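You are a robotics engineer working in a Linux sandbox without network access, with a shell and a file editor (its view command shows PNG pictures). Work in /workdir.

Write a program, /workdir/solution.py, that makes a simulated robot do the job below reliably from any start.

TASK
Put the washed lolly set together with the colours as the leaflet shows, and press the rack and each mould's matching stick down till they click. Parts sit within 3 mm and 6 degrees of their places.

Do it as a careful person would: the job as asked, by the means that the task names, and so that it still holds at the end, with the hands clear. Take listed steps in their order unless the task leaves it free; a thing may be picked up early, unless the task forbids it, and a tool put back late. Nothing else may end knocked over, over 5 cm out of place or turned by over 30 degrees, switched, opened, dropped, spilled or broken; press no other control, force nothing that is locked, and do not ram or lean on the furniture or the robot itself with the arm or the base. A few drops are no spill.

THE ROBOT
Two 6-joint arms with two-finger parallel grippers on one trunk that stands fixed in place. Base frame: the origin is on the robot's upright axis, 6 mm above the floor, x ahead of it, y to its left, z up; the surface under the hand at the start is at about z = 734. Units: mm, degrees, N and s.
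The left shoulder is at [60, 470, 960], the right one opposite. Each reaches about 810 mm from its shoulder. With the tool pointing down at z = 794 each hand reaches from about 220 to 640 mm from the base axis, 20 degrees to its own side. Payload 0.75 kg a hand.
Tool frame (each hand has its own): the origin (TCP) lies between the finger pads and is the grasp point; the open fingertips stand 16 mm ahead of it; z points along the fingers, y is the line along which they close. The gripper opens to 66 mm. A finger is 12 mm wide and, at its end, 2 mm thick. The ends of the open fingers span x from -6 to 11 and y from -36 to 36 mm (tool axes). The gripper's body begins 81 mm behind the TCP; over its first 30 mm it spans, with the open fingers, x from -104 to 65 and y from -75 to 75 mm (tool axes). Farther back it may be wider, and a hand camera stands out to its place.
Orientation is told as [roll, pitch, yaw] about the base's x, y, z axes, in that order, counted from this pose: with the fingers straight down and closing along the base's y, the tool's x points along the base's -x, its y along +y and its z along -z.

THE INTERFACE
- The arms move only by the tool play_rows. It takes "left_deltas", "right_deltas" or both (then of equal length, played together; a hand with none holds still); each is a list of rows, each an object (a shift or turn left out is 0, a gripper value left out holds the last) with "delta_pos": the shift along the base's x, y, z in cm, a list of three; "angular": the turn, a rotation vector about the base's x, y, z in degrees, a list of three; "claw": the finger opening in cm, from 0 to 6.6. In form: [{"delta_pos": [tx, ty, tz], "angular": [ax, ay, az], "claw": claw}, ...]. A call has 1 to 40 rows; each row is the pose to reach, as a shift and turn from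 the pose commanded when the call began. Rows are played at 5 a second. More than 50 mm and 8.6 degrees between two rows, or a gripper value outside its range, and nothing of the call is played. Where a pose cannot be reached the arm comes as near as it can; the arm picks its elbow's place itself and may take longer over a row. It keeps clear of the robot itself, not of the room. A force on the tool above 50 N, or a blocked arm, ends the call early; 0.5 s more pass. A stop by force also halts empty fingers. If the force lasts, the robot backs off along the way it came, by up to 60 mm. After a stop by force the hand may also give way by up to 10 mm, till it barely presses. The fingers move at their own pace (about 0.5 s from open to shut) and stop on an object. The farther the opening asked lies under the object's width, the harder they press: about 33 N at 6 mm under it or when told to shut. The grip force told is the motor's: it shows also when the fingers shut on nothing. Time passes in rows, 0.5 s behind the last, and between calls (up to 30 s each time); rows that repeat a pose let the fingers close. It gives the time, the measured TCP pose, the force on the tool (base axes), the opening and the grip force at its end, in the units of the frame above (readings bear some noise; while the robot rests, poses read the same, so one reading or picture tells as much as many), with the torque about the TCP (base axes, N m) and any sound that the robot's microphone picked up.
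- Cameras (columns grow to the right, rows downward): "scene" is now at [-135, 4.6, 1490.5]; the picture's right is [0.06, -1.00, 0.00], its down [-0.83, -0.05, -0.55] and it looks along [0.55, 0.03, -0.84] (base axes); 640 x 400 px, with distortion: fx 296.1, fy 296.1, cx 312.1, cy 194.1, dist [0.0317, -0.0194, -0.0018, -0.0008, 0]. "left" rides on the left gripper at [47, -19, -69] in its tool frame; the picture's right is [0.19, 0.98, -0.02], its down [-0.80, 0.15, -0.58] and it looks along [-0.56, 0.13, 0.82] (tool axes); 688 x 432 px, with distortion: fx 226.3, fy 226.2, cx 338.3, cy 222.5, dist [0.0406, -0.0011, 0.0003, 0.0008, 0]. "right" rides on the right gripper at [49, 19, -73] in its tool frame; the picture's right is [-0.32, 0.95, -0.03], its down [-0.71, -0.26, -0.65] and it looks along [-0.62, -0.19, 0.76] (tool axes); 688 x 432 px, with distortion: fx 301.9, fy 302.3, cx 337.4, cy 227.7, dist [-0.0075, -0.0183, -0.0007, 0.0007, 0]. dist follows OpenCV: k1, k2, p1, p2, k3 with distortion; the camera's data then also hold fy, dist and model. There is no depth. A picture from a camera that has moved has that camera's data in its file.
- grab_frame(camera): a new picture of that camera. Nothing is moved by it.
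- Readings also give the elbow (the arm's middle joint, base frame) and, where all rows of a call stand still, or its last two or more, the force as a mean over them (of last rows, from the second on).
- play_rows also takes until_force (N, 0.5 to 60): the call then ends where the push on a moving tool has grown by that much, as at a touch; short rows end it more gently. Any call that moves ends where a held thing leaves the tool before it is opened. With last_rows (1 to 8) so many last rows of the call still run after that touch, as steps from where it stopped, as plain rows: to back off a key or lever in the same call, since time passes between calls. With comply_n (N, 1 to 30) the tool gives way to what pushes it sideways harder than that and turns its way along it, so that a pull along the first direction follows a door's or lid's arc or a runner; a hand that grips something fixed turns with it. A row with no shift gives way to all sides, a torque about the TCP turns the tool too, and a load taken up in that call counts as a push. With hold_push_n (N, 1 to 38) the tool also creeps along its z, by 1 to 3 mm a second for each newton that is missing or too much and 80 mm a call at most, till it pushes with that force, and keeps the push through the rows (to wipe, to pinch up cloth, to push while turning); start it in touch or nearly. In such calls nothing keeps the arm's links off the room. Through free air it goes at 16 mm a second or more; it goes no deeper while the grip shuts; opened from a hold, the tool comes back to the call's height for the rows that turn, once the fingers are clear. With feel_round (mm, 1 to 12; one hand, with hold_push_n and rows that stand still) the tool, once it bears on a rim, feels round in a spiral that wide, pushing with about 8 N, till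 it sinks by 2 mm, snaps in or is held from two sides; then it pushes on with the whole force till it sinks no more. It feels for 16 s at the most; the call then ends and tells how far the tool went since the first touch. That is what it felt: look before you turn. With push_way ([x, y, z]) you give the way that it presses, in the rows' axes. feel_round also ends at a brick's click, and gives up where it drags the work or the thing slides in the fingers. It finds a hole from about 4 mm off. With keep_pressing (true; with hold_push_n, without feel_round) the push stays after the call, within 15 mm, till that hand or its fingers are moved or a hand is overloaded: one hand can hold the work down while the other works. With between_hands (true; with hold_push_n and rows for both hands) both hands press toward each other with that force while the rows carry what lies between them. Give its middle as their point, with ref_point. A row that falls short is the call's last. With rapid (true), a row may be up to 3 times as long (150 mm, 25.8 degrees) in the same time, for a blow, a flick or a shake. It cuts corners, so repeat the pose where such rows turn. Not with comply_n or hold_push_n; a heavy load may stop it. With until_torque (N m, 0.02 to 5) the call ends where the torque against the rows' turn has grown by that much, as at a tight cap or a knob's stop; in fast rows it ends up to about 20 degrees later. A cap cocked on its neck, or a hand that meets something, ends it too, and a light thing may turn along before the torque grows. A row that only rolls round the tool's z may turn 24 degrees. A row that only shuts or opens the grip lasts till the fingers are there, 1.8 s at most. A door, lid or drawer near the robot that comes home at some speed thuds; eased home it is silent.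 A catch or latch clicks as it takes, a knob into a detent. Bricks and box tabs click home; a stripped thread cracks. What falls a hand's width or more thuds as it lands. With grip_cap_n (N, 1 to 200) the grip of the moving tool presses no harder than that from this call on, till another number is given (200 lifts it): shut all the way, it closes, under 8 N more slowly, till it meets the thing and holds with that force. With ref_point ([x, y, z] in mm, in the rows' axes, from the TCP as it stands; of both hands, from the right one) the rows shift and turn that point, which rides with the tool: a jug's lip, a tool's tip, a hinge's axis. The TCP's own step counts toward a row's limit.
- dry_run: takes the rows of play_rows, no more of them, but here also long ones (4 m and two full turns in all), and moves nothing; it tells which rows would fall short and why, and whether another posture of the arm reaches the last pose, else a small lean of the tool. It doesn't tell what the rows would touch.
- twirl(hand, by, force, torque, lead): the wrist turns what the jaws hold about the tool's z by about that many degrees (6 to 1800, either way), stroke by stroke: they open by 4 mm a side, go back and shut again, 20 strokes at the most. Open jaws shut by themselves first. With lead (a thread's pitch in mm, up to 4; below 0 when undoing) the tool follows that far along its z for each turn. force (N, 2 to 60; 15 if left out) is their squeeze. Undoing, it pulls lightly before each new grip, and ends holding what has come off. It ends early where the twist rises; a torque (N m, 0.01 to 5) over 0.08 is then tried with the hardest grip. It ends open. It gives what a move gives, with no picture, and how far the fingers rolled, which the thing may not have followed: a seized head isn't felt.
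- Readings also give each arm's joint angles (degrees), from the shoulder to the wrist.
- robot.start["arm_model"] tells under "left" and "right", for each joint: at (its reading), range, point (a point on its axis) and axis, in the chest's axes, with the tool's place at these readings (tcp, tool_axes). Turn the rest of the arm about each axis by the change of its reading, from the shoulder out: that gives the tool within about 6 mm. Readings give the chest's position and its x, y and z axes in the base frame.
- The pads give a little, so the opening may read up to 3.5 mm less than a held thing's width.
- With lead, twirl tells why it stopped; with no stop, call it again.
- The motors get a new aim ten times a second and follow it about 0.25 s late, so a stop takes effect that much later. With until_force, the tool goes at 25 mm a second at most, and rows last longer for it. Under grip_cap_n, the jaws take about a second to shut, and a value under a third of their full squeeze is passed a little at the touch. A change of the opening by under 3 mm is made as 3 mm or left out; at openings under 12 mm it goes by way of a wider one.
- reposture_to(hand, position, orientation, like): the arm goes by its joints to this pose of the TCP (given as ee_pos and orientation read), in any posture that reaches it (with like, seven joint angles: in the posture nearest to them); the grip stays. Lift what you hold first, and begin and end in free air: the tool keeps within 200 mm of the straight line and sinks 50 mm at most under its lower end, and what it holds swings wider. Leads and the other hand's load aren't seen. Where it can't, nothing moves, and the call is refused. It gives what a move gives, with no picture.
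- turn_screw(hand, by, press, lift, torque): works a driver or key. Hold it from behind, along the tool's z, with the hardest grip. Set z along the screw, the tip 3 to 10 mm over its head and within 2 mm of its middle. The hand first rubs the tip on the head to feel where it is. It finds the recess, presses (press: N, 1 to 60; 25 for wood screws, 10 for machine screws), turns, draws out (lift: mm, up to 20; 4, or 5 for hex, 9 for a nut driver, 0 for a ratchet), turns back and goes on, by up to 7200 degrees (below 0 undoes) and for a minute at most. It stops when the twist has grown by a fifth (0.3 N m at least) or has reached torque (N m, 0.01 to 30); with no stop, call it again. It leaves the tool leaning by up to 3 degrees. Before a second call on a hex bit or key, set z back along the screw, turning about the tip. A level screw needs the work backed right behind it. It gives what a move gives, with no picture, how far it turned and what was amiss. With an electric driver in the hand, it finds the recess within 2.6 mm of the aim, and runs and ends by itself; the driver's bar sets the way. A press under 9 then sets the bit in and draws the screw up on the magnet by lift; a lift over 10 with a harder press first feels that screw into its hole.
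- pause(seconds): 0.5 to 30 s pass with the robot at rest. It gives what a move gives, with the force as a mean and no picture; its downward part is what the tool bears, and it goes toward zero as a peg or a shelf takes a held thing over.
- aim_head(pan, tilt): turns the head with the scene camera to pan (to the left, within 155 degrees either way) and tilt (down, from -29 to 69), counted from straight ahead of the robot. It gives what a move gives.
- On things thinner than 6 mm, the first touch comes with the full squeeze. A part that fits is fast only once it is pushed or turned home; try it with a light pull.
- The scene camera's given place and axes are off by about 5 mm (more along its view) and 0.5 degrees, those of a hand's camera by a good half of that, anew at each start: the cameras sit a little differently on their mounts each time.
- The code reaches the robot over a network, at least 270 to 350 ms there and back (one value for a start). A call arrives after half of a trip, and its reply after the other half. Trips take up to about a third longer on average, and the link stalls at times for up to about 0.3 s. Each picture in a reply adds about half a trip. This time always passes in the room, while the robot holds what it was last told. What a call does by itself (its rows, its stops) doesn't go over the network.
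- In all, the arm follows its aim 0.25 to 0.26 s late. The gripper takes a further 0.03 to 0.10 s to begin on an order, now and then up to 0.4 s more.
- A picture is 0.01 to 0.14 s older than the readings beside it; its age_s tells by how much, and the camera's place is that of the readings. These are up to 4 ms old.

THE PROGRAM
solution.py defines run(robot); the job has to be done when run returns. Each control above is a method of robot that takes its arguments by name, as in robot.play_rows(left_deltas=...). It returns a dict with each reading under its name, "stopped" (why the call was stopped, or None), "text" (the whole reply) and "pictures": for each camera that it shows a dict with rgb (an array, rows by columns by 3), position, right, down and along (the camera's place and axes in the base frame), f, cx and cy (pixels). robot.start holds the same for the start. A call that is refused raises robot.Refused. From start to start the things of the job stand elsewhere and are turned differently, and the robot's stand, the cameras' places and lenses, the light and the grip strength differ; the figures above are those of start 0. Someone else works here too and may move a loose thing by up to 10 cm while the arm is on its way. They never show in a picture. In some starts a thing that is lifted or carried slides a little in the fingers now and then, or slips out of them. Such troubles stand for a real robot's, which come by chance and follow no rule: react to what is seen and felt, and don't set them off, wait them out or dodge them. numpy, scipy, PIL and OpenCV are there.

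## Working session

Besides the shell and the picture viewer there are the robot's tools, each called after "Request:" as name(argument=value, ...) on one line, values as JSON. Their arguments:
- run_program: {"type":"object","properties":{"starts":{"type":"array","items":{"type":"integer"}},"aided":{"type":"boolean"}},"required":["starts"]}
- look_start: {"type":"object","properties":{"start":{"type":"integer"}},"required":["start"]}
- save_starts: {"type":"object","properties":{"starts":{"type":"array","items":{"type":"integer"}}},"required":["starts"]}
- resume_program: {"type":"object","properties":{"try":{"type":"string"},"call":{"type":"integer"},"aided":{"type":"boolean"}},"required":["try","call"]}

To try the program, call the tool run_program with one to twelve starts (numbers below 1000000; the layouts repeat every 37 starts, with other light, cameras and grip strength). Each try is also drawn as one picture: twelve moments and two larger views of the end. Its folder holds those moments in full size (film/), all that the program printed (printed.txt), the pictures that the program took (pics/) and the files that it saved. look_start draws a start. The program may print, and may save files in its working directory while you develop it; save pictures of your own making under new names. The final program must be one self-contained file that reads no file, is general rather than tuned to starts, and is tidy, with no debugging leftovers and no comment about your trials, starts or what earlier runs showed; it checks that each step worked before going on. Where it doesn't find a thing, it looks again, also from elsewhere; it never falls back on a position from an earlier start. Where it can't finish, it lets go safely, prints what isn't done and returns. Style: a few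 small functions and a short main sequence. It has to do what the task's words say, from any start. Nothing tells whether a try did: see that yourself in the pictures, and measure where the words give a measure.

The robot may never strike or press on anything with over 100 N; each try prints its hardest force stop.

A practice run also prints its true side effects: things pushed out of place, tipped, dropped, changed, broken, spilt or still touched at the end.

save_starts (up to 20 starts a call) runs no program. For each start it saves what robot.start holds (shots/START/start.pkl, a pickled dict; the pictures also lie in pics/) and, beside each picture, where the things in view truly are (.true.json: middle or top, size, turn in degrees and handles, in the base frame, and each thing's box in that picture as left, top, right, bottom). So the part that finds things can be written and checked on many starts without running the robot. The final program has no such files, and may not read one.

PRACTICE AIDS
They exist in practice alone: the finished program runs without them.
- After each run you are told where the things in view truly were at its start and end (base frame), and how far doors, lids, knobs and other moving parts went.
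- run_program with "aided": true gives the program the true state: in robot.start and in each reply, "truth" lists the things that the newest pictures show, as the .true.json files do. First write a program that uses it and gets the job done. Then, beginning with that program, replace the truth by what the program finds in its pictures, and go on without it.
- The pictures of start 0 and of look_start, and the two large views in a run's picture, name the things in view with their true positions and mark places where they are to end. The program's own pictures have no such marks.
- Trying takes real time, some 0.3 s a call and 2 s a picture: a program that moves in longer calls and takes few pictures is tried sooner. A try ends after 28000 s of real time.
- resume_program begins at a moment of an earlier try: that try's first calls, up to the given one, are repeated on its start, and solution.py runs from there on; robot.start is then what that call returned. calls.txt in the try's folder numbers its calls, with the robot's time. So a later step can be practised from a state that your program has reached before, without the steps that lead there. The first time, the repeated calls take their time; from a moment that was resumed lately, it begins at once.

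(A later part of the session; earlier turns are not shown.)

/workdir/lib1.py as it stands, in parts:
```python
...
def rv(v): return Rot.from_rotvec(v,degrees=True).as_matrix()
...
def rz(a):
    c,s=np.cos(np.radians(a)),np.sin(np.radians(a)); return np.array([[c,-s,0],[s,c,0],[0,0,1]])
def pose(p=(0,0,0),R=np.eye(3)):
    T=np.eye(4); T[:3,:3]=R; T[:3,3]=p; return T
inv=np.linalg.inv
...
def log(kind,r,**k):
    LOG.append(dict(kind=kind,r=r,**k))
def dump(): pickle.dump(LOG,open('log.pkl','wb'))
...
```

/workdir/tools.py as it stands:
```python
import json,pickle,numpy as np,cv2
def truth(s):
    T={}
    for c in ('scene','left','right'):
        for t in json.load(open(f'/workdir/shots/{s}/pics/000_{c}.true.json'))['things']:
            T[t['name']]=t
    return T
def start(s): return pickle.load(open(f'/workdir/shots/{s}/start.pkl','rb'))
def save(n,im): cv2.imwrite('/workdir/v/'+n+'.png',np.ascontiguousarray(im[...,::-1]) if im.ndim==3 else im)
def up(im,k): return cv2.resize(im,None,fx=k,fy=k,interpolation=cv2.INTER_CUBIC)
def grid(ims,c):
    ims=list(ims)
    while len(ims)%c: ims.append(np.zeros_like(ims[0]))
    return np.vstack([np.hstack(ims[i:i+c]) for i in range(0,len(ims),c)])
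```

Request:
run_program(starts=[1,3,20], aided=true)

```text
start 1: the program ran to its end; ended at 132 s after 96 calls; force stops 0; side effects: none; picture: runs/005_start1/film.png
truly, at the start (base frame, mm): lolly stand middle [536.0, -6.0, 779.0], turned 89.0 degrees; orange lolly mould middle [553.0, 315.0, 778.0], turned -139.0 degrees; blue lolly mould middle [647.0, 24.0, 778.0], turned 25.0 degrees; green lolly mould middle [606.0, 168.0, 778.0], turned -170.0 degrees; purple lolly mould middle [334.0, 242.0, 778.0], turned -68.0 degrees; yellow lolly mould middle [481.0, 163.0, 778.0], turned 94.0 degrees; red lolly mould middle [328.0, 342.0, 778.0], turned 73.0 degrees; lolly rack middle [378.0, 53.0, 755.0], turned -88.0 degrees; orange lolly stick middle [300.0, -243.0, 769.0], turned 74.0 degrees; blue lolly stick middle [626.0, -179.0, 763.0], turned -151.0 degrees; green lolly stick middle [541.0, -232.0, 792.0], turned -148.0 degrees; purple lolly stick middle [332.0, -276.0, 756.0], turned 55.0 degrees; yellow lolly stick middle [339.0, -108.0, 762.0], turned 86.0 degrees; red lolly stick middle [541.0, -146.0, 792.0], turned 109.0 degrees; stick block middle [461.0, -190.0, 757.0], turned -90.0 degrees; crank grip middle [436.0, -364.0, 754.0], turned 127.0 degrees
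truly, at the end (base frame, mm): lolly stand middle [536.0, -6.0, 779.0], turned 89.0 degrees; orange lolly mould middle [553.0, 315.0, 778.0], turned -139.0 degrees; blue lolly mould middle [647.0, 24.0, 778.0], turned 25.0 degrees; green lolly mould middle [606.0, 168.0, 778.0], turned -170.0 degrees; purple lolly mould middle [334.0, 242.0, 778.0], turned -68.0 degrees; yellow lolly mould middle [481.0, 163.0, 778.0], turned 94.0 degrees; red lolly mould middle [328.0, 342.0, 778.0], turned 73.0 degrees; lolly rack middle [378.0, 53.0, 755.0], turned -88.0 degrees; orange lolly stick middle [300.0, -243.0, 769.0], turned 74.0 degrees; blue lolly stick middle [626.0, -179.0, 763.0], turned -151.0 degrees; green lolly stick middle [541.0, -232.0, 792.0], turned -148.0 degrees; purple lolly stick middle [332.0, -276.0, 756.0], turned 55.0 degrees; yellow lolly stick middle [339.0, -108.0, 762.0], turned 86.0 degrees; red lolly stick middle [541.0, -146.0, 792.0], turned 109.0 degrees; stick block middle [461.0, -190.0, 757.0], turned -90.0 degrees; green pump head middle [297.0, 458.0, 751.0], turned -57.0 degrees
}, {'name': 'purple lolly mould', 'centre': [334.0, 242.0, 778.0], 'size': [49.0, 35.0, 75.0], 'yaw': -68.0, 'tilt': 0, 'foot_top_z': [741.0, 816.0]}, {'name': 'yellow lolly mould', 'centre': [481.0, 163.0, 778.0], 'size': [49.0, 35.0, 75.0], 'yaw': 94.0, 'tilt': 0, 'foot_top_z': [741.0, 816.0]}, {'name': 'red lolly mould', 'centre': [328.0, 342.0, 778.0], 'size': [49.0, 35.0, 75.0], 'yaw': 73.0, 'tilt': 0, 'foot_top_z': [741.0, 816.0]}, {'name': 'lolly rack', 'centre': [378.0, 53.0, 755.0], 'size': [231.0, 133.0, 28.0], 'yaw': -88.0, 'tilt': 0, 'foot_top_z': [741.0, 769.0]}, {'name': 'orange lolly stick', 'centre': [300.0, -243.0, 769.0], 'size': [51.0, 37.0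, 94.0], 'yaw': 74.0, 'tilt': 114, 'foot_top_z': [727.0, 811.0]}, {'name': 'blue lolly stick', 'centre': [626.0, -179.0, 763.0], 'size': [51.0, 37.0, 94.0], 'yaw': -151.0, 'tilt': 112, 'foot_top_z': [728.0, 798.0]}, {'name': 'green lolly stick', 'centre': [541.0, -232.0, 792.0], 'size': [51.0, 37.0, 94.0], 'yaw': -148.0, 'tilt': 0, 'foot_top_z': [745.0, 839.0]}, {'name': 'purple lolly stick', 'centre': [332.0, -276.0, 756.0], 'size': [51.0, 37.0, 94.0], 'yaw': 55.0, 'tilt': 75, 'foot_top_z': [727.0, 786.0]}, {'name': 'yellow lolly stick', 'centre': [339.0, -108.0, 762.0], 'size': [51.0, 37.0, 94.0], 'yaw': 86.0, 'tilt': 106, 'foot_top_z': [731.0, 793.0]}, {'name': 'red lolly stick', 'centre': [541.0, -146.0, 792.0], 'size': [51.0, 37.0, 94.0], 'yaw': 109.0, 'tilt': 0, 'foot_top_z': [745.0, 839.0]}, {'name': 'stick block', 'centre': [461.0, -190.0, 757.0], 'size': [123.0, 214.0, 32.0], 'yaw': -90.0, 'tilt': 0, 'foot_top_z': [741.0, 773.0]}, {'name': 'green pump head', 'centre': [297.0, 458.0, 751.0], 'size': [25.0, 60.0, 21.0], 'yaw': -57.0, 'tilt': 0, 'foot_top_z': [741.0, 762.0]}], 'pictures': {}}
t: 132.3
left_ee_pos: [331.8, 398.7, 1001.2]
left_orientation: [-0.6, 0.6, -0.1]
left_contact_force: [7.3, -2.3, 0.9]
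left_ft_torque: [-0.1, -0.25, 0.01]
left_gripper_width: 66.0
left_grip_force: 0.1
left_joint angles: [14.1, -13.2, 0.0, 115.6, 0.8, 78.0, 13.9]
left_elbow: [50.2, 473.1, 1266.0]
right_ee_pos: [379.8, -149.2, 890.3]
right_orientation: [-0.9, 0.6, 0.2]
right_contact_force: [3.6, 4.5, 0.2]
right_ft_torque: [0.12, -0.22, 0.03]
right_gripper_width: 66.0
right_grip_force: 0.1
right_joint angles: [45.2, 25.0, 0.0, 88.0, -0.2, 68.1, 45.0]
right_elbow: [186.9, -341.9, 1206.9]
chest position: [0.0, -0.0, 960.3]
chest axes: [[1.0, 0.0, 0.0], [0.0, 1.0, 0.0], [0.0, 0.0, 1.0]]
head pan, tilt: [2.9, 61.2]

start 3: the program ran to its end; ended at 123 s after 96 calls; force stops 0; side effects: none; picture: runs/005_start3/film.png
truly, at the start (base frame, mm): lolly stand middle [531.0, 26.0, 776.0], turned -79.0 degrees; purple lolly mould middle [495.0, 187.0, 776.0], turned -145.0 degrees; yellow lolly mould middle [302.0, 145.0, 776.0], turned -46.0 degrees; green lolly mould middle [372.0, 286.0, 776.0], turned -112.0 degrees; red lolly mould middle [527.0, 266.0, 776.0], turned 131.0 degrees; orange lolly mould middle [361.0, 225.0, 776.0], turned 1.0 degrees; blue lolly mould middle [255.0, 264.0, 776.0], turned -68.0 degrees; lolly rack middle [358.0, -2.0, 754.0], turned -72.0 degrees; purple lolly stick middle [504.0, -342.0, 761.0], turned 128.0 degrees; yellow lolly stick middle [648.0, -187.0, 761.0], turned 20.0 degrees; green lolly stick middle [273.0, -130.0, 751.0], turned -60.0 degrees; red lolly stick middle [560.0, -139.0, 761.0], turned -109.0 degrees; orange lolly stick middle [358.0, -300.0, 761.0], turned 163.0 degrees; blue lolly stick middle [623.0, -269.0, 759.0], turned -45.0 degrees; stick block middle [490.0, -234.0, 756.0], turned -80.0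 degrees; pump collar middle [318.0, 337.0, 756.0], turned 74.0 degrees
truly, at the end (base frame, mm): lolly stand middle [531.0, 26.0, 776.0], turned -79.0 degrees; purple lolly mould middle [495.0, 187.0, 776.0], turned -145.0 degrees; yellow lolly mould middle [302.0, 145.0, 776.0], turned -46.0 degrees; green lolly mould middle [372.0, 286.0, 776.0], turned -112.0 degrees; red lolly mould middle [527.0, 266.0, 776.0], turned 131.0 degrees; orange lolly mould middle [361.0, 225.0, 776.0], turned 1.0 degrees; blue lolly mould middle [255.0, 264.0, 776.0], turned -68.0 degrees; lolly rack middle [358.0, -2.0, 754.0], turned -72.0 degrees; purple lolly stick middle [504.0, -342.0, 761.0], turned 128.0 degrees; yellow lolly stick middle [648.0, -187.0, 761.0], turned 20.0 degrees; green lolly stick middle [273.0, -130.0, 751.0], turned -60.0 degrees; red lolly stick middle [560.0, -139.0, 761.0], turned -109.0 degrees; orange lolly stick middle [358.0, -300.0, 761.0], turned 163.0 degrees; blue lolly stick middle [623.0, -269.0, 759.0], turned -45.0 degrees; stick block middle [490.0, -234.0, 756.0], turned -80.0 degrees; pump collar middle [371.0, 406.0, 756.0], turned 63.0 degrees
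]}, {'name': 'red lolly mould', 'centre': [527.0, 266.0, 776.0], 'size': [46.0, 33.0, 71.0], 'yaw': 131.0, 'tilt': 0, 'foot_top_z': [740.0, 811.0]}, {'name': 'orange lolly mould', 'centre': [361.0, 225.0, 776.0], 'size': [46.0, 33.0, 71.0], 'yaw': 1.0, 'tilt': 0, 'foot_top_z': [740.0, 811.0]}, {'name': 'blue lolly mould', 'centre': [255.0, 264.0, 776.0], 'size': [46.0, 33.0, 71.0], 'yaw': -68.0, 'tilt': 0, 'foot_top_z': [740.0, 811.0]}, {'name': 'lolly rack', 'centre': [358.0, -2.0, 754.0], 'size': [219.0, 125.0, 26.0], 'yaw': -72.0, 'tilt': 0, 'foot_top_z': [740.0, 767.0]}, {'name': 'purple lolly stick', 'centre': [504.0, -342.0, 761.0], 'size': [48.0, 35.0, 89.0], 'yaw': 128.0, 'tilt': 112, 'foot_top_z': [728.0, 794.0]}, {'name': 'yellow lolly stick', 'centre': [648.0, -187.0, 761.0], 'size': [48.0, 35.0, 89.0], 'yaw': 20.0, 'tilt': 112, 'foot_top_z': [728.0, 794.0]}, {'name': 'green lolly stick', 'centre': [273.0, -130.0, 751.0], 'size': [48.0, 35.0, 89.0], 'yaw': -60.0, 'tilt': 59, 'foot_top_z': [713.0, 789.0]}, {'name': 'red lolly stick', 'centre': [560.0, -139.0, 761.0], 'size': [48.0, 35.0, 89.0], 'yaw': -109.0, 'tilt': 112, 'foot_top_z': [728.0, 794.0]}, {'name': 'orange lolly stick', 'centre': [358.0, -300.0, 761.0], 'size': [48.0, 35.0, 89.0], 'yaw': 163.0, 'tilt': 112, 'foot_top_z': [728.0, 794.0]}, {'name': 'blue lolly stick', 'centre': [623.0, -269.0, 759.0], 'size': [48.0, 35.0, 89.0], 'yaw': -45.0, 'tilt': 96, 'foot_top_z': [737.0, 782.0]}, {'name': 'stick block', 'centre': [490.0, -234.0, 756.0], 'size': [116.0, 202.0, 30.0], 'yaw': -80.0, 'tilt': 0, 'foot_top_z': [740.0, 771.0]}, {'name': 'pump collar', 'centre': [371.0, 406.0, 756.0], 'size': [34.0, 34.0, 32.0], 'yaw': 63.0, 'tilt': 0, 'foot_top_z': [740.0, 772.0]}], 'pictures': {}}
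t: 123.0
left_ee_pos: [331.9, 399.2, 999.2]
left_orientation: [-0.5, 0.5, 0.0]
left_contact_force: [8.2, -2.7, 0.5]
left_ft_torque: [0.03, -0.16, 0.04]
left_gripper_width: 66.0
left_grip_force: 0.1
left_joint angles: [14.2, -13.1, 0.0, 115.9, 0.6, 77.6, 14.1]
left_elbow: [49.9, 472.0, 1265.9]
right_ee_pos: [375.7, -155.1, 887.4]
right_orientation: [-1.2, 1.8, 0.1]
right_contact_force: [-3.9, -4.1, -1.6]
right_ft_torque: [-0.07, 0.17, -0.02]
right_gripper_width: 66.0
right_grip_force: 0.1
right_joint angles: [44.7, 24.5, 0.0, 89.3, 0.5, 68.3, 44.4]
right_elbow: [186.8, -343.9, 1208.0]
chest position: [-0.0, 0.0, 959.8]
chest axes: [[1.0, 0.0, 0.0], [0.0, 1.0, 0.0], [0.0, 0.0, 1.0]]
head pan, tilt: [-0.6, 60.5]

start 20: the program ran to its end; ended at 127 s after 96 calls; force stops 0; side effects: none; picture: runs/005_start20/film.png
truly, at the start (base frame, mm): lolly stand middle [531.0, 44.0, 773.0], turned -85.0 degrees; orange lolly mould middle [505.0, 235.0, 773.0], turned 102.0 degrees; blue lolly mould middle [356.0, 300.0, 773.0], turned 52.0 degrees; green lolly mould middle [285.0, 197.0, 773.0], turned 75.0 degrees; purple lolly mould middle [382.0, 228.0, 773.0], turned -128.0 degrees; yellow lolly mould middle [426.0, 313.0, 773.0], turned -173.0 degrees; red lolly mould middle [440.0, 234.0, 773.0], turned 108.0 degrees; lolly rack middle [346.0, 20.0, 752.0], turned -87.0 degrees; orange lolly stick middle [316.0, -145.0, 759.0], turned -169.0 degrees; blue lolly stick middle [442.0, -293.0, 759.0], turned -87.0 degrees; green lolly stick middle [605.0, -125.0, 759.0], turned 40.0 degrees; purple lolly stick middle [317.0, -266.0, 759.0], turned -38.0 degrees; yellow lolly stick middle [399.0, -167.0, 785.0], turned 89.0 degrees; red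 lolly stick middle [694.0, -241.0, 759.0], turned -30.0 degrees; stick block middle [475.0, -192.0, 754.0], turned -80.0 degrees; pump collar middle [323.0, 355.0, 756.0], turned 101.0 degrees
truly, at the end (base frame, mm): lolly stand middle [531.0, 44.0, 773.0], turned -85.0 degrees; orange lolly mould middle [505.0, 235.0, 773.0], turned 102.0 degrees; blue lolly mould middle [356.0, 300.0, 773.0], turned 52.0 degrees; green lolly mould middle [285.0, 197.0, 773.0], turned 75.0 degrees; purple lolly mould middle [382.0, 228.0, 773.0], turned -128.0 degrees; yellow lolly mould middle [426.0, 313.0, 773.0], turned -173.0 degrees; red lolly mould middle [440.0, 234.0, 773.0], turned 108.0 degrees; lolly rack middle [346.0, 20.0, 752.0], turned -87.0 degrees; orange lolly stick middle [316.0, -145.0, 759.0], turned -169.0 degrees; blue lolly stick middle [442.0, -293.0, 759.0], turned -87.0 degrees; green lolly stick middle [605.0, -125.0, 759.0], turned 40.0 degrees; purple lolly stick middle [317.0, -266.0, 759.0], turned -38.0 degrees; yellow lolly stick middle [399.0, -167.0, 785.0], turned 89.0 degrees; red lolly stick middle [694.0, -241.0, 759.0], turned -30.0 degrees; stick block middle [475.0, -192.0, 754.0], turned -80.0 degrees; pump collar middle [323.0, 355.0, 756.0], turned 101.0 degrees
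{'name': 'purple lolly mould', 'centre': [382.0, 228.0, 773.0], 'size': [43.0, 31.0, 66.0], 'yaw': -128.0, 'tilt': 0, 'foot_top_z': [740.0, 806.0]}, {'name': 'yellow lolly mould', 'centre': [426.0, 313.0, 773.0], 'size': [43.0, 31.0, 66.0], 'yaw': -173.0, 'tilt': 0, 'foot_top_z': [740.0, 806.0]}, {'name': 'red lolly mould', 'centre': [440.0, 234.0, 773.0], 'size': [43.0, 31.0, 66.0], 'yaw': 108.0, 'tilt': 0, 'foot_top_z': [740.0, 806.0]}, {'name': 'lolly rack', 'centre': [346.0, 20.0, 752.0], 'size': [203.0, 116.0, 24.0], 'yaw': -87.0, 'tilt': 0, 'foot_top_z': [740.0, 764.0]}, {'name': 'orange lolly stick', 'centre': [316.0, -145.0, 759.0], 'size': [45.0, 32.0, 83.0], 'yaw': -169.0, 'tilt': 112, 'foot_top_z': [729.0, 790.0]}, {'name': 'blue lolly stick', 'centre': [442.0, -293.0, 759.0], 'size': [45.0, 32.0, 83.0], 'yaw': -87.0, 'tilt': 112, 'foot_top_z': [728.0, 789.0]}, {'name': 'green lolly stick', 'centre': [605.0, -125.0, 759.0], 'size': [45.0, 32.0, 83.0], 'yaw': 40.0, 'tilt': 112, 'foot_top_z': [729.0, 790.0]}, {'name': 'purple lolly stick', 'centre': [317.0, -266.0, 759.0], 'size': [45.0, 32.0, 83.0], 'yaw': -38.0, 'tilt': 112, 'foot_top_z': [729.0, 790.0]}, {'name': 'yellow lolly stick', 'centre': [399.0, -167.0, 785.0], 'size': [45.0, 32.0, 83.0], 'yaw': 89.0, 'tilt': 0, 'foot_top_z': [744.0, 826.0]}, {'name': 'red lolly stick', 'centre': [694.0, -241.0, 759.0], 'size': [45.0, 32.0, 83.0], 'yaw': -30.0, 'tilt': 112, 'foot_top_z': [728.0, 789.0]}, {'name': 'stick block', 'centre': [475.0, -192.0, 754.0], 'size': [108.0, 188.0, 28.0], 'yaw': -80.0, 'tilt': 0, 'foot_top_z': [740.0, 768.0]}, {'name': 'pump collar', 'centre': [323.0, 355.0, 756.0], 'size': [34.0, 34.0, 32.0], 'yaw': 101.0, 'tilt': 0, 'foot_top_z': [740.0, 771.0]}], 'pictures': {}}
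t: 127.0
left_ee_pos: [333.0, 398.8, 1002.1]
left_orientation: [-0.6, 0.3, 0.2]
left_contact_force: [9.1, -2.9, 1.1]
left_ft_torque: [0.0, -0.23, 0.0]
left_gripper_width: 65.9
left_grip_force: 0.1
left_joint angles: [14.2, -13.2, 0.0, 115.5, 0.7, 77.9, 14.1]
left_elbow: [50.0, 473.0, 1266.0]
right_ee_pos: [374.7, -155.9, 885.5]
right_orientation: [-1.7, 1.9, 0.0]
right_contact_force: [-4.5, -4.1, -1.5]
right_ft_torque: [-0.15, 0.22, 0.01]
right_gripper_width: 65.9
right_grip_force: 0.1
right_joint angles: [44.9, 24.8, 0.0, 89.3, 0.2, 68.6, 44.8]
right_elbow: [186.8, -343.0, 1207.0]
chest position: [-0.2, -0.0, 960.0]
chest axes: [[1.0, 0.0, 0.0], [0.0, 1.0, 0.0], [0.0, 0.0, 1.0]]
head pan, tilt: [2.9, 50.5]
```

```bash
ls /workdir/runs
```

```text
002_start1
004_start0
005_start1
005_start20
005_start3
```

```bash
cd /workdir && grep -v "^[lr] t\|^left_\|^right_" runs/005_start1/printed.txt | cut -c1-420 | head; python3 -c "
from tools import *
np.set_printoptions(precision=2,suppress=True,linewidth=200)
for s in (1,3,20):
  L=pickle.load(open(f'runs/005_start{s}/log.pkl','rb'))
  for side in ('left','right'):
    M=[l for l in L if l['kind']=='move' and l['side']==side and l['qa'] is not None]
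    want=np.array([l['qa']-l['q0'] for l in M]); err=np.array([l['q']-l['qa'] for l in M])
    print(s,side,' | '.join('%.2f(%.2f) %.2f(%.2f)'%(err[want[:,j]>3,j].mean(),err[want[:,j]>3,j].std(),err[want[:,j]<-3,j].mean(),err[want[:,j]<-3,j].std()) for j in range(6)))
for l in M[-17:]: print(l['qa']-l['q0'],l['q']-l['q0'],l['q']-l['qa'])
"
```

```text
every row is in reach
right hand would fall short: row 1 (row 1: the arm is stretched; short by 323.0 mm and 0.0 degrees; no clear posture reaches the last pose from here)
{'stopped': None, 'text': "right hand would fall short: row 1 (row 1: the arm would meet the robot's body; short by 27.0 mm and 0.0 degrees; no clear posture reaches the last pose from here)", 'right hand would fall short': "row 1 (row 1: the arm would meet the robot's body; short by 27.0 mm and 0.0 degrees; no clear posture reaches the last pose from here)", 'truth': [{'name': 'lolly stand', 'centre': [536.0, -6.0, 
t: 132.3
chest position: [0.0, -0.0, 960.3]
chest axes: [[1.0, 0.0, 0.0], [0.0, 1.0, 0.0], [0.0, 0.0, 1.0]]
head pan, tilt: [2.9, 61.2]
1 left -0.35(0.28) -0.01(0.33) | -0.97(0.31) 1.36(0.55) | -0.41(0.86) 0.91(0.89) | -0.13(0.78) 1.21(1.26) | -0.02(1.04) 0.91(1.15) | -0.48(0.99) -0.69(1.35)
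1 right -0.31(0.34) 0.02(0.34) | 0.28(1.69) 1.62(0.64) | -0.67(0.83) -0.98(3.40) | 0.03(1.29) 0.56(0.70) | 1.14(2.09) 1.35(1.18) | -0.67(1.34) 0.24(1.12)
3 left -0.40(0.17) -0.01(0.27) | -0.78(0.45) 1.61(0.57) | -0.23(0.77) 1.07(0.96) | 0.00(0.68) 1.18(0.70) | 0.07(1.07) 0.85(1.31) | -0.57(0.61) -0.52(0.77)
3 right -0.45(0.37) -0.08(0.19) | -0.68(0.65) 1.45(0.79) | -0.35(1.04) 0.27(1.31) | -0.07(0.85) 0.67(1.11) | 0.59(1.40) 0.99(1.27) | -0.25(1.00) 0.06(0.85)
20 left -0.32(0.23) -0.09(0.32) | -0.90(0.35) 1.44(0.54) | -0.57(0.80) 0.56(1.18) | -0.06(0.90) 1.30(1.43) | 0.24(1.16) 1.12(1.37) | -0.43(0.91) -0.52(1.27)
20 right -0.35(0.33) -0.15(0.19) | -0.77(0.77) 1.31(0.56) | -0.65(0.94) 0.67(1.79) | -0.10(0.84) 0.63(0.97) | 0.57(1.86) 1.24(1.38) | -0.08(0.96) 0.05(0.68)
[ -9.8  -16.63  34.78  -1.2  -16.25 149.9 ] [ -9.7 -15.7  35.1  -0.9 -16.6 149.5] [ 0.1   0.93  0.32  0.3  -0.35 -0.4 ]
[-0.1  -3.53  3.35 -0.52 -2.54 -0.36] [-0.1 -2.4  3.3 -0.1 -2.3 -0.4] [ 0.    1.13 -0.05  0.42  0.24 -0.04]
[-0.78 -0.48  0.09  2.01 -0.47 -2.65] [-0.8  0.   0.3  2.1 -0.7 -2.7] [-0.02  0.48  0.21  0.09 -0.23 -0.05]
[-1.53 -2.18  2.26 -0.26 -0.67 -0.52] [-1.5 -1.3  2.7  0.1 -1.  -0.7] [ 0.03  0.88  0.44  0.36 -0.33 -0.18]
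[-0.22  0.49 -2.38  0.39  2.69  1.44] [-0.2  0.  -0.7  0.7  1.9  0.8] [ 0.02 -0.49  1.68  0.31 -0.79 -0.64]
[ 0.26  0.92 -1.73 -1.67 -0.31  0.41] [ 0.1  0.  -0.4 -1.2 -0.2  0. ] [-0.16 -0.92  1.33  0.47  0.11 -0.41]
[-0.77  1.65 -1.55  0.96  0.19 -0.92] [-0.7  0.5 -0.3  1.1  0.  -1.1] [ 0.07 -1.15  1.25  0.14 -0.19 -0.18]
[-0.36  1.48 -1.84 -0.17  0.98  2.2 ] [-0.2  0.2 -0.3  0.   0.2  1.6] [ 0.16 -1.28  1.54  0.17 -0.78 -0.6 ]
[-0.45  1.78 -2.65 -0.24  2.02  2.  ] [-0.4  0.6 -1.5  0.   1.7  1.8] [ 0.05 -1.18  1.15  0.24 -0.32 -0.2 ]
[-1.85  2.3  -2.    1.45  1.66 -2.63] [-1.7  1.2 -0.6  1.6  1.1 -2.7] [ 0.15 -1.1   1.4   0.15 -0.56 -0.07]
[-1.29  1.73 -2.07  1.28  2.82 -2.41] [-1.3  0.4 -0.6  1.5  2.4 -2.7] [-0.01 -1.33  1.47  0.22 -0.42 -0.29]
[ 1.12  3.14 -3.94  0.19  3.51  1.62] [ 0.7  1.7 -2.2  0.4  2.7  0.8] [-0.42 -1.44  1.74  0.21 -0.81 -0.82]
[ 0.84 -0.36  0.35 -0.61 -1.75 -1.88] [ 0.6  0.1  0.6 -0.1 -1.7 -2. ] [-0.24  0.46  0.25  0.51  0.05 -0.12]
[ 0.18  0.74 -1.55 -1.48  1.    1.53] [ 0.1  0.   0.  -1.   0.1  0.9] [-0.08 -0.74  1.55  0.48 -0.9  -0.63]
[ 0.63  1.48 -2.98 -0.46  2.93 -0.73] [ 0.4  0.  -1.1 -0.1  1.9 -0.8] [-0.23 -1.48  1.88  0.36 -1.03 -0.07]
[ 0.01  0.16 -0.43  0.45  0.67 -2.28] [ 0.1  0.  -0.1  0.7  0.5 -2.1] [ 0.09 -0.16  0.33  0.25 -0.17  0.18]
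[-0.07 -1.53  3.06 -0.73 -2.64  0.52] [-0.1 -0.6  3.1 -0.2 -2.2  0. ] [-0.03  0.93  0.04  0.53  0.44 -0.52]
```

```bash
cd /workdir && python3 -c "
from tools import *
np.set_printoptions(precision=2,suppress=True,linewidth=200)
A=[]
for s in range(37):
    T=truth(s); A.append(T['lolly stand']['size']+T['lolly rack']['size']+T['red lolly mould']['size']+T['red lolly stick']['size'])
A=np.array(A); k=A.sum(1); k=k/k.mean(); m=(A/k[:,None]).mean(0); print(m,k.min(),k.max()); print(m/m[3]*216); print(m/m[3]*200); print(m/m[3]*215)
print(sorted(set(n for s in range(37) for n in truth(s) if 'lolly' not in n)))
L=pickle.load(open('runs/005_start1/log.pkl','rb'))
S=[l for l in L if l['kind']=='snap']
save('a',grid([l['r']['pictures'][l['side']]['rgb'][::-1,::-1] for l in S[1:28:5]],2))
L=pickle.load(open('runs/004_start0/log.pkl','rb'))
S=[l for l in L if l['kind']=='snap' and l['side']!='scene']
ims=[l['r']['pictures'][l['side']]['rgb'][::-1,::-1] for l in S]
save('b',grid([up(ims[i][y:y+130,x:x+170],4) for i,x,y in ((5,225,50),(6,330,55),(12,518,170),(12,200,160),(19,390,300),(14,240,200))],2))
"
```

```text
[219.79 133.57  70.3  213.78 122.7   25.7   45.08  32.29  69.32  46.92  34.27  87.14] 0.9365363841696946 1.0855101639988216
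[222.06 134.96  71.03 216.   123.97  25.96  45.55  32.63  70.04  47.4   34.62  88.04]
[205.61 124.96  65.77 200.   114.79  24.04  42.17  30.21  64.85  43.89  32.06  81.52]
[221.04 134.33  70.7  215.   123.4   25.84  45.34  32.48  69.72  47.19  34.46  87.63]
['crank grip', 'drip grid', 'green pump head', 'idler gear', 'pump barrel', 'pump collar', 'pump piston', 'spinner bowl', 'stick block']
```

View /workdir/v/b.png

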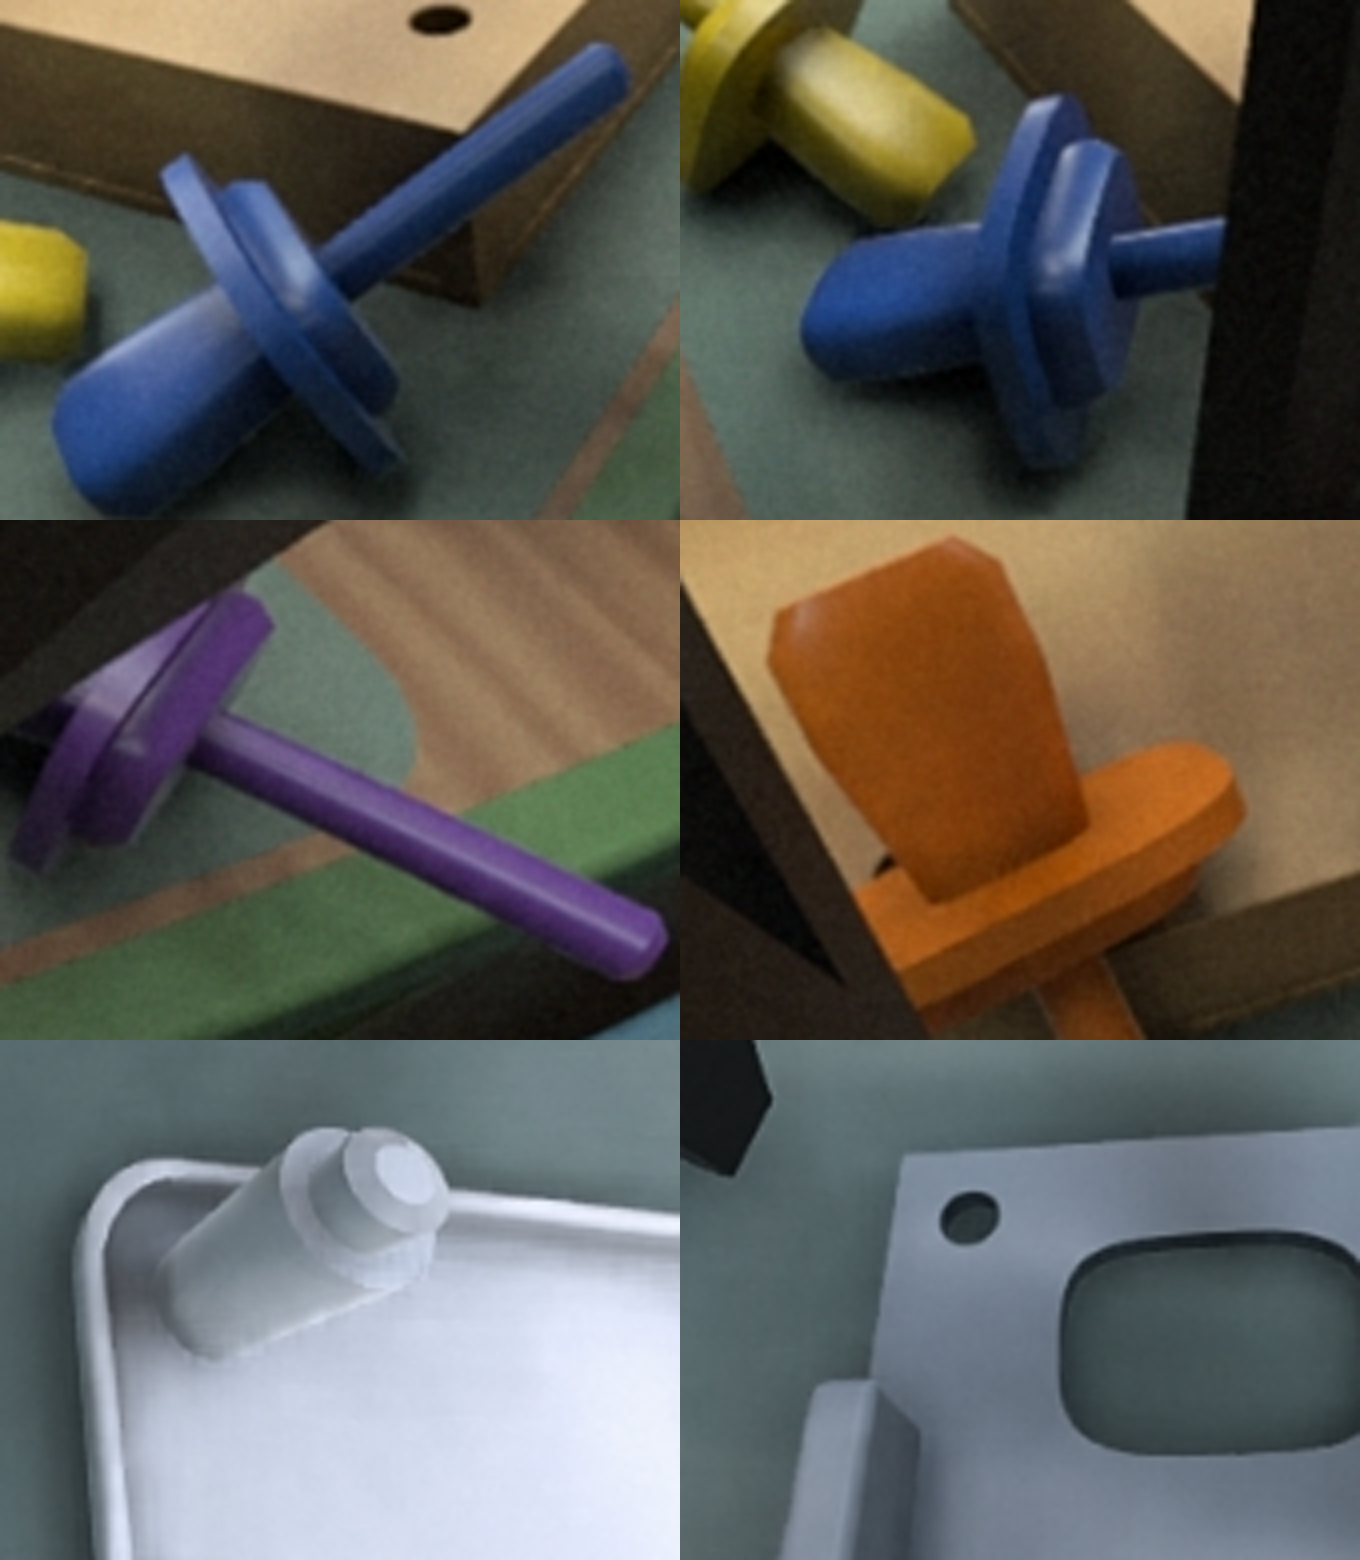

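```bash
cd /workdir
cat > vis0.py <<'E'
from tools import *
from lib1 import *
class View:
    def __init__(s,p):
        s.K=np.array([[p['f'],0,p['cx']],[0,p['fy'],p['cy']],[0,0,1]]); s.dist=p['dist']
        s.rgb=p['rgb']; s.T=pose(p['position'],Rot.from_matrix(np.array([p['right'],p['down'],p['along']]).T).as_matrix())
    def pix(s,C):
        x,y=C[...,0]/C[...,2],C[...,1]/C[...,2]; r=x*x+y*y; k1,k2,p1,p2,_=s.dist; r=np.minimum(r,4); g=1+k1*r+k2*r*r
        return np.stack([(x*g+2*p1*x*y+p2*(r+2*x*x))*s.K[0,0]+s.K[0,2],(y*g+p1*(r+2*y*y)+2*p2*x*y)*s.K[1,1]+s.K[1,2]],-1)
def tf(T,P): return P@T[:3,:3].T+T[:3,3]
def snaps(run): return [l for l in pickle.load(open(f'/workdir/runs/{run}/log.pkl','rb')) if l['kind']=='snap' and l['side']!='scene']
def ortho(v,M,w,h,k,z=0):
    X,Y=np.meshgrid(np.arange(-w,w,1/k),np.arange(-h,h,1/k)); u=v.pix(tf(M,np.stack([X,Y,X*0+z],-1))).astype('f4')
    return cv2.remap(v.rgb,u[...,0],u[...,1],cv2.INTER_CUBIC)
E
python3 -c "
from vis0 import *
t=truth(1)['lolly rack']; W=pose([*t['centre'][:2],t['foot_top_z'][0]],rz(t['yaw']))
ims=[]
for i,l in enumerate(snaps('005_start1')):
    v=View(l['r']['pictures'][l['side']]); im=ortho(v,inv(v.T)@W,140,90,1,4); cv2.rectangle(im,(25,24),(255,156),(255,0,0)); cv2.putText(im,str(i),(2,14),0,.5,(255,255,0)); ims.append(im)
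save('a',grid(ims,5))
"
```

```text
(no output)
```

View /workdir/v/a.png

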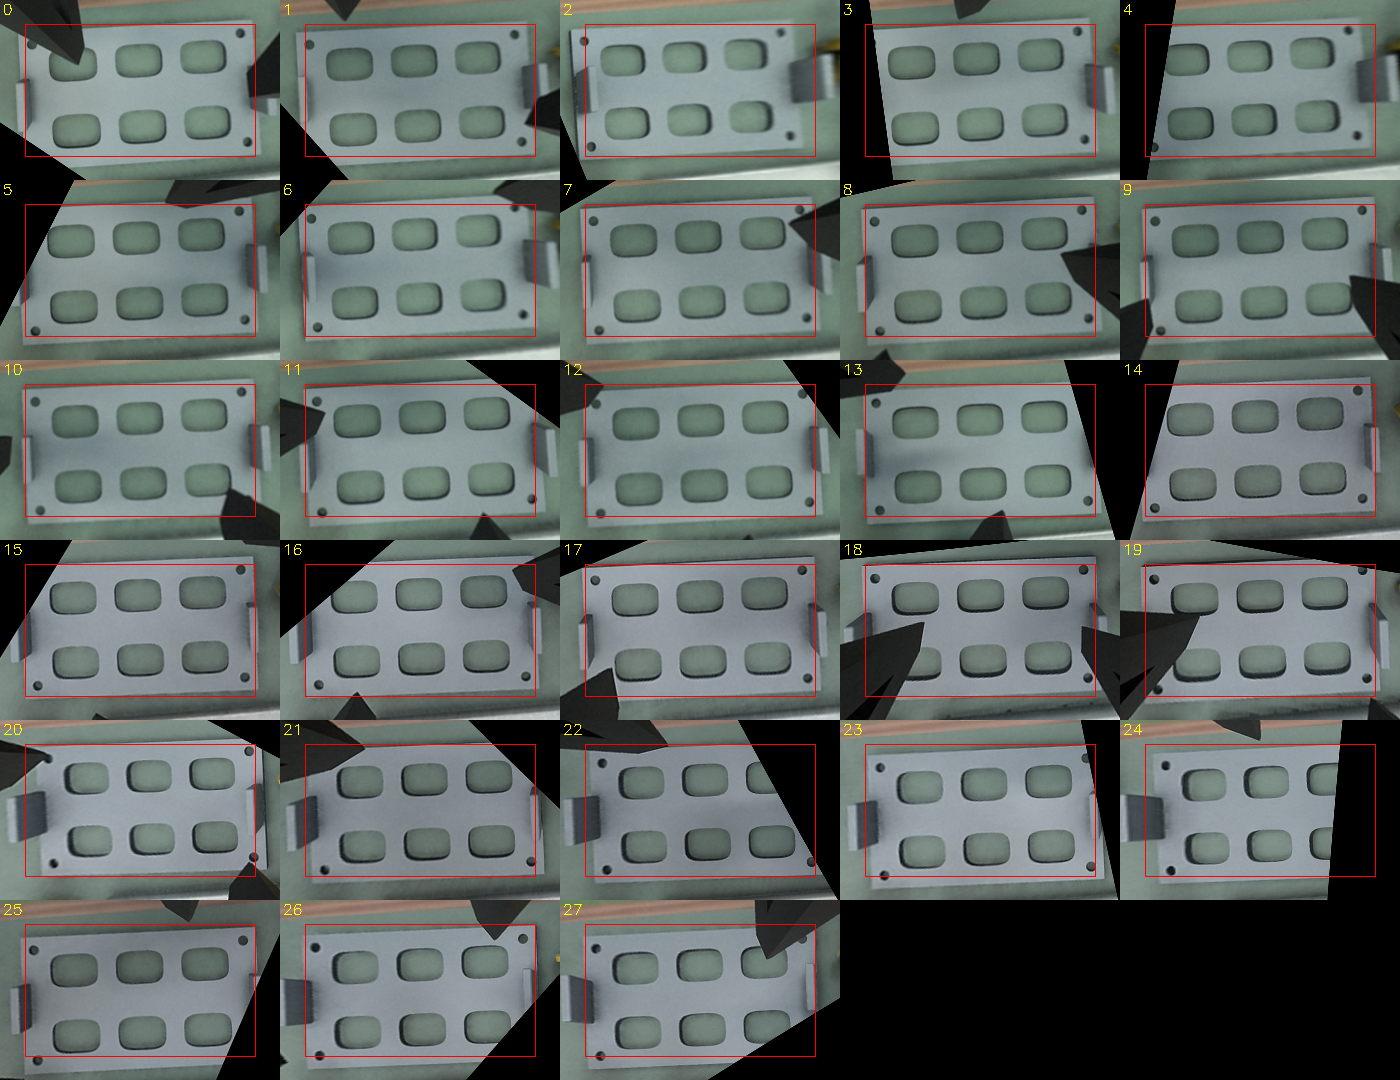

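```bash
cd /workdir && cat > vis1.py <<'E'
from vis0 import *
from scipy.optimize import least_squares
def unit(v): return v/(np.linalg.norm(v,axis=-1,keepdims=True)+1e-12)
class Loft:
    def __init__(s,rings,power=2,at=(0,0),hollow=False,counts=None):
        s.rings=np.array(rings,float); s.power=power; s.at=np.array([*at,0.]); s.hollow=hollow
        if power>50: o=np.array([[1,1],[-1,1],[-1,-1],[1,-1.]])
        else:
            t=np.linspace(0,2*np.pi,32 if s.rings[:,1].max()>8 else 16,endpoint=False); o=np.stack([np.cos(t),np.sin(t)],1); o/=(np.abs(o)**power).sum(1,keepdims=True)**(1/power)
        s.V=np.concatenate([o[None]*s.rings[:,None,1:],np.repeat(s.rings[:,None,:1],len(o),1)],2)+s.at
    def edges(s):
        V=s.V; W=np.roll(V,-1,1); up=np.zeros_like(V[:1])+[0,0,1]
        N=unit(np.cross(W[1:]-V[:-1],V[1:]-W[:-1]))*(-1 if s.hollow else 1); F=np.concatenate([-up,N,up])
        return np.concatenate([np.stack([V,W,F[:-1],F[1:]],2).reshape(-1,4,3),np.stack([V[:-1],V[1:],N,np.roll(N,1,1)],2).reshape(-1,4,3)])
    def holds(s,P,m=0):
        z,a,b=s.rings.T; Q=np.abs(P[:,:2]-s.at[:2]); ok=(P[:,2]>z[0]-m)&(P[:,2]<z[-1]+m)&(Q[:,0]<a.max()+m)&(Q[:,1]<b.max()+m)
        h=P[ok,2]; ok[ok]=(Q[ok,0]/(np.interp(h,z,a)+m))**s.power+(Q[ok,1]/(np.interp(h,z,b)+m))**s.power<1
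        return ok
class Shape:
    def __init__(s,lofts,counts=None,keep=None):
        s.lofts=lofts; E=np.concatenate([l.edges() for l in lofts])
        s.counts=n=np.ceil(np.linalg.norm(E[:,1]-E[:,0],axis=1)/3.01).astype(int) if counts is None else counts
        t=np.concatenate([(np.arange(k)+.5)/k for k in n])[:,None]; E=np.repeat(E,n,0)
        s.P=E[:,0]*(1-t)+E[:,1]*t; s.D=unit(E[:,1]-E[:,0]); s.N1,s.N2=E[:,2],E[:,3]; s.keep=np.ones(len(t),bool) if keep is None else keep(s)
    def holds(s,P,m=0):
        ok=np.zeros(len(P),bool)
        for l in s.lofts:
            if l.hollow: ok[ok]=~l.holds(P[ok],-m)
            else: ok|=l.holds(P,m)
        return ok
    def hides(s,P,eye,t=np.arange(1.5,130,1.5),m=-.3):
        return s.holds((P[:,None]+unit(eye-P)[:,None]*t[:,None]).reshape(-1,3),m).reshape(len(P),-1).any(1)
    def seen(s,M):
        eye=inv(M)[:3,3]; v=unit(eye-s.P); f1=(s.N1*v).sum(1)>0; f2=(s.N2*v).sum(1)>0
        i=np.flatnonzero(((f1^f2)|(f1&f2&((s.N1*s.N2).sum(1)<.4)))&s.keep); i=i[~s.hides(s.P[i],eye)]
        n=unit(np.cross(s.D[i],v[i])); n*=np.sign((n*(s.N1[i]+s.N2[i])).sum(1))[:,None]
        out=(f1^f2)[i]&~s.hides(s.P[i]+n*1.2,eye,np.arange(-90,90,1.5),0)
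        return i,n,out
def sample(im,u): return cv2.remap(im,u[...,0].astype('f4'),u[...,1].astype('f4'),cv2.INTER_LINEAR,borderMode=cv2.BORDER_REPLICATE)
def prep(v):
    v.im=cv2.GaussianBlur(v.rgb.astype('f4'),(0,0),.6)
    mx=cv2.GaussianBlur(v.rgb,(0,0),1.2).astype(int); d=((mx.max(2)<62)&(mx.max(2)-mx.min(2)<14)).astype('u1')
    v.dark=cv2.dilate(cv2.morphologyEx(d,cv2.MORPH_OPEN,np.ones((11,11))),np.ones((11,11))); v.dark[[0,1,2,-3,-2,-1]]=1; v.dark[:,[0,1,2,-3,-2,-1]]=1
    return v
def measure(v,sh,M,sig,prob=None):
    i,n3,out=sh.seen(M); P=sh.P[i]; C=tf(M,P); u=v.pix(C); d=unit(v.pix(tf(M,P+sh.D[i]*.1))-u); n=d[:,::-1]*[1,-1]
    n*=np.sign((n*(v.pix(tf(M,P+n3*.1))-u)).sum(1))[:,None]
    t=np.arange(-np.ceil(2.5*sig+1),np.ceil(2.5*sig+1)+.1,.5); U=u[:,None]+n[:,None]*t[:,None]
    pr=sum(sample(v.im,U+d[:,None]*k) for k in (-1,0,1))/3
    g=np.linalg.norm(np.gradient(pr,.5,axis=1),axis=2)
    pk=np.zeros_like(g); pk[:,1:-1]=(g[:,1:-1]>=g[:,2:])&(g[:,1:-1]>g[:,:-2])
    sc=pk*g**2/(g**2+100)
    if prob is not None:
        q=np.clip(sample(prob,U-n[:,None]*1.5)-sample(prob,U+n[:,None]*1.5),0,1); sc=np.where(out[:,None],pk*q*g/(g+4),sc*(sig<2))
    k=(sc*np.exp(-t**2/2/sig**2)).argmax(1).clip(1,len(t)-2); a=np.arange(len(k))
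    off=t[k]+.25*(g[a,k-1]-g[a,k+1])/np.minimum(g[a,k-1]-2*g[a,k]+g[a,k+1],-1e-3)
    w=sc[a,k]*(sample(v.dark,u[None])[0]==0)*(C[:,2]>10); ok=w>.15
    return i[ok],(u+n*off[:,None])[ok],n[ok],w[ok]
def twist(x): return pose(x[:3],rv(x[3:6]))
def fit(v,sh,M,sigs=(8,8,5,5,3,2,1.3,1),prob=None):
    for sig in sigs:
        i,u,n,w=measure(v,sh,M,sig,prob)
        if len(i)<12: return M,0,9
        f=lambda x:((v.pix(tf(M@twist(x),sh.P[i]))-u)*n).sum(1)
        x=np.zeros(6); r0=f(x); J=np.array([(f(e*.01)-r0)/.01 for e in np.eye(6)]).T
        for _ in range(5):
            r=r0+J@x; ww=w/(1+(r/(sig*.4))**2); x=-np.linalg.solve(J.T@(J*ww[:,None])+np.eye(6)*.02*sig**2,J.T@(ww*r0))
        M=M@twist(x)
    return M,(np.abs(r)<.7).sum(),np.median(np.abs(r))
def draw(v,sh,M,size=340,im=None):
    i,_,out=sh.seen(M); u=v.pix(tf(M,sh.P[i])); ok=(u>0).all(1)&(u<v.rgb.shape[1::-1]).all(1)
    if ok.sum()<2: return np.zeros((size,size,3),'u1')
    c=(u[ok].max(0)+u[ok].min(0))/2; k=size/(np.ptp(u[ok],axis=0).max()+16)
    A=np.array([[k,0,size/2-k*c[0]],[0,k,size/2-k*c[1]]]); im=cv2.warpAffine(v.rgb,A,(size,size),flags=cv2.INTER_CUBIC)
    for p,o in zip(u*k+A[:,2],out): cv2.circle(im,tuple(np.round(p*8).clip(-1e5,1e5).astype(int)),8,(0,255,255) if o else (255,0,255),-1,cv2.LINE_AA,3)
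    return im
def shapefit(make,p,items,sigs=(2,1.5,1,1),prior=.05):
    p=np.array(p,float); cnt=make(p,None).counts
    for sig in sigs:
        sh=make(p,cnt); dP=[(make(p+e*.01,cnt).P) for e in np.eye(len(p))]; H=np.eye(len(p))*prior*100; g=np.zeros(len(p)); rs=[]
        for it in items:
            v=it[0]; it[1]=M=fit(v,sh,it[1],(sig,sig),it[2])[0]; i,u,n,w=measure(v,sh,M,sig,it[2])
            f=lambda M,P:((v.pix(tf(M,P[i]))-u)*n).sum(1)
            r=f(M,sh.P); J=np.array([(f(M@twist(e*.01),sh.P)-r)/.01 for e in np.eye(6)]).T; K=np.array([(f(M,P)-r)/.01 for P in dP]).T
            rs.append(np.abs(r)); w=np.sqrt(w/(1+(r/(sig*.5))**2)); J*=w[:,None]; K*=w[:,None]; r=r*w; K-=J@np.linalg.lstsq(J,K)[0]; H+=K.T@K; g+=K.T@r
        p-=np.linalg.solve(H,g)
    print(p,np.median(np.concatenate(rs)).round(3),'sd',.4*np.sqrt(np.diag(inv(H))))
    return p
E
cat > e1.py <<'E'
from vis1 import *
def rack(p,c=None):
    th,px,py,a,b,n,cx,cy,r,tx,ta,tb=p
    L=[Loft([(0,108,62),(th,108,62)],99)]+[Loft([(0,a,b),(th,a,b)],n,(x*px,y*py),True) for x in (-1,0,1) for y in (-1,1)]+[Loft([(0,r,r),(th,r,r)],2,(x*cx,y*cy),True) for x in (-1,1) for y in (-1,1)]+[Loft([(th,ta,tb),(26,ta,tb)],99,(x*tx,0)) for x in (-1,1)]
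    return Shape(L,c,lambda s:s.P[:,2]>th-.1)
p=[4,61,32,21.5,15.3,3.5,98,52,4.4,104,4,20]
if __name__=='__main__':
    sh=rack(p); items=[]
    for s in (1,3,20):
        t=truth(s)['lolly rack']; k=t['size'][0]/216; W=pose([*t['centre'][:2],t['foot_top_z'][0]],rz(t['yaw']))
        for l in snaps(f'005_start{s}'):
            v=prep(View(l['r']['pictures'][l['side']])); M=inv(v.T)@W; M[:3,3]/=k
            M,n,e=max((fit(v,sh,M@pose([x,y,0])) for x,y in ((0,0),(10,0),(-10,0),(0,8),(0,-8))),key=lambda a:a[1])
            print(n,round(e,2),end='; '); items.append([v,M,None,s,l['side'],l['q'],l['T'],k,W])
    p=shapefit(rack,p,items,(3,2,1.5,1,1)); sh=rack(p)
    pickle.dump(items,open('rackfits.pkl','wb'))
    save('a',grid([draw(it[0],sh,it[1],600) for it in items[3::22]],2))
E
time python3 e1.py
```

```text
296 0.76; 325 0.78; 420 0.65; 320 0.69; 347 0.59; 278 0.86; 409 0.64; 400 0.63; 372 0.62; 347 0.68; 327 0.81; 354 0.66; 343 0.76; 285 0.92; 352 0.62; 347 0.72; 302 0.78; 424 0.57; 279 0.72; 281 0.74; 423 0.56; 399 0.59; 269 0.75; 407 0.59; 288 0.64; 355 0.69; 358 0.64; 334 0.68; 329 0.85; 377 0.75; 522 0.51; 322 0.81; 404 0.66; 437 0.59; 382 0.73; 377 0.69; 371 0.67; 390 0.67; 406 0.66; 438 0.59; 324 0.93; 396 0.69; 382 0.71; 400 0.68; 432 0.61; 326 0.72; 375 0.64; 457 0.51; 468 0.53; 343 0.75; 398 0.66; 379 0.7; 443 0.61; 378 0.69; 381 0.63; 348 0.76; 349 0.69; 422 0.58; 518 0.47; 384 0.6; 426 0.56; 306 0.82; 441 0.51; 392 0.57; 406 0.54; 428 0.55; 374 0.61; 413 0.61; 309 0.77; 389 0.67; 400 0.66; 397 0.67; 298 0.79; 275 0.85; 372 0.64; 364 0.57; 354 0.65; 437 0.52; 394 0.59; 460 0.54; 453 0.47; 351 0.64; 334 0.68; 404 0.61; [  5.93  60.03  30.02  21.73  15.28   3.66  96.08  50.05   4.43 103.12   3.46  19.43] 0.084 sd [0.02 0.01 0.   0.   0.   0.01 0.01 0.01 0.01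 0.01 0.01 0.01]
real	1m18.580s
user	1m35.181s
sys	0m1.192s
```

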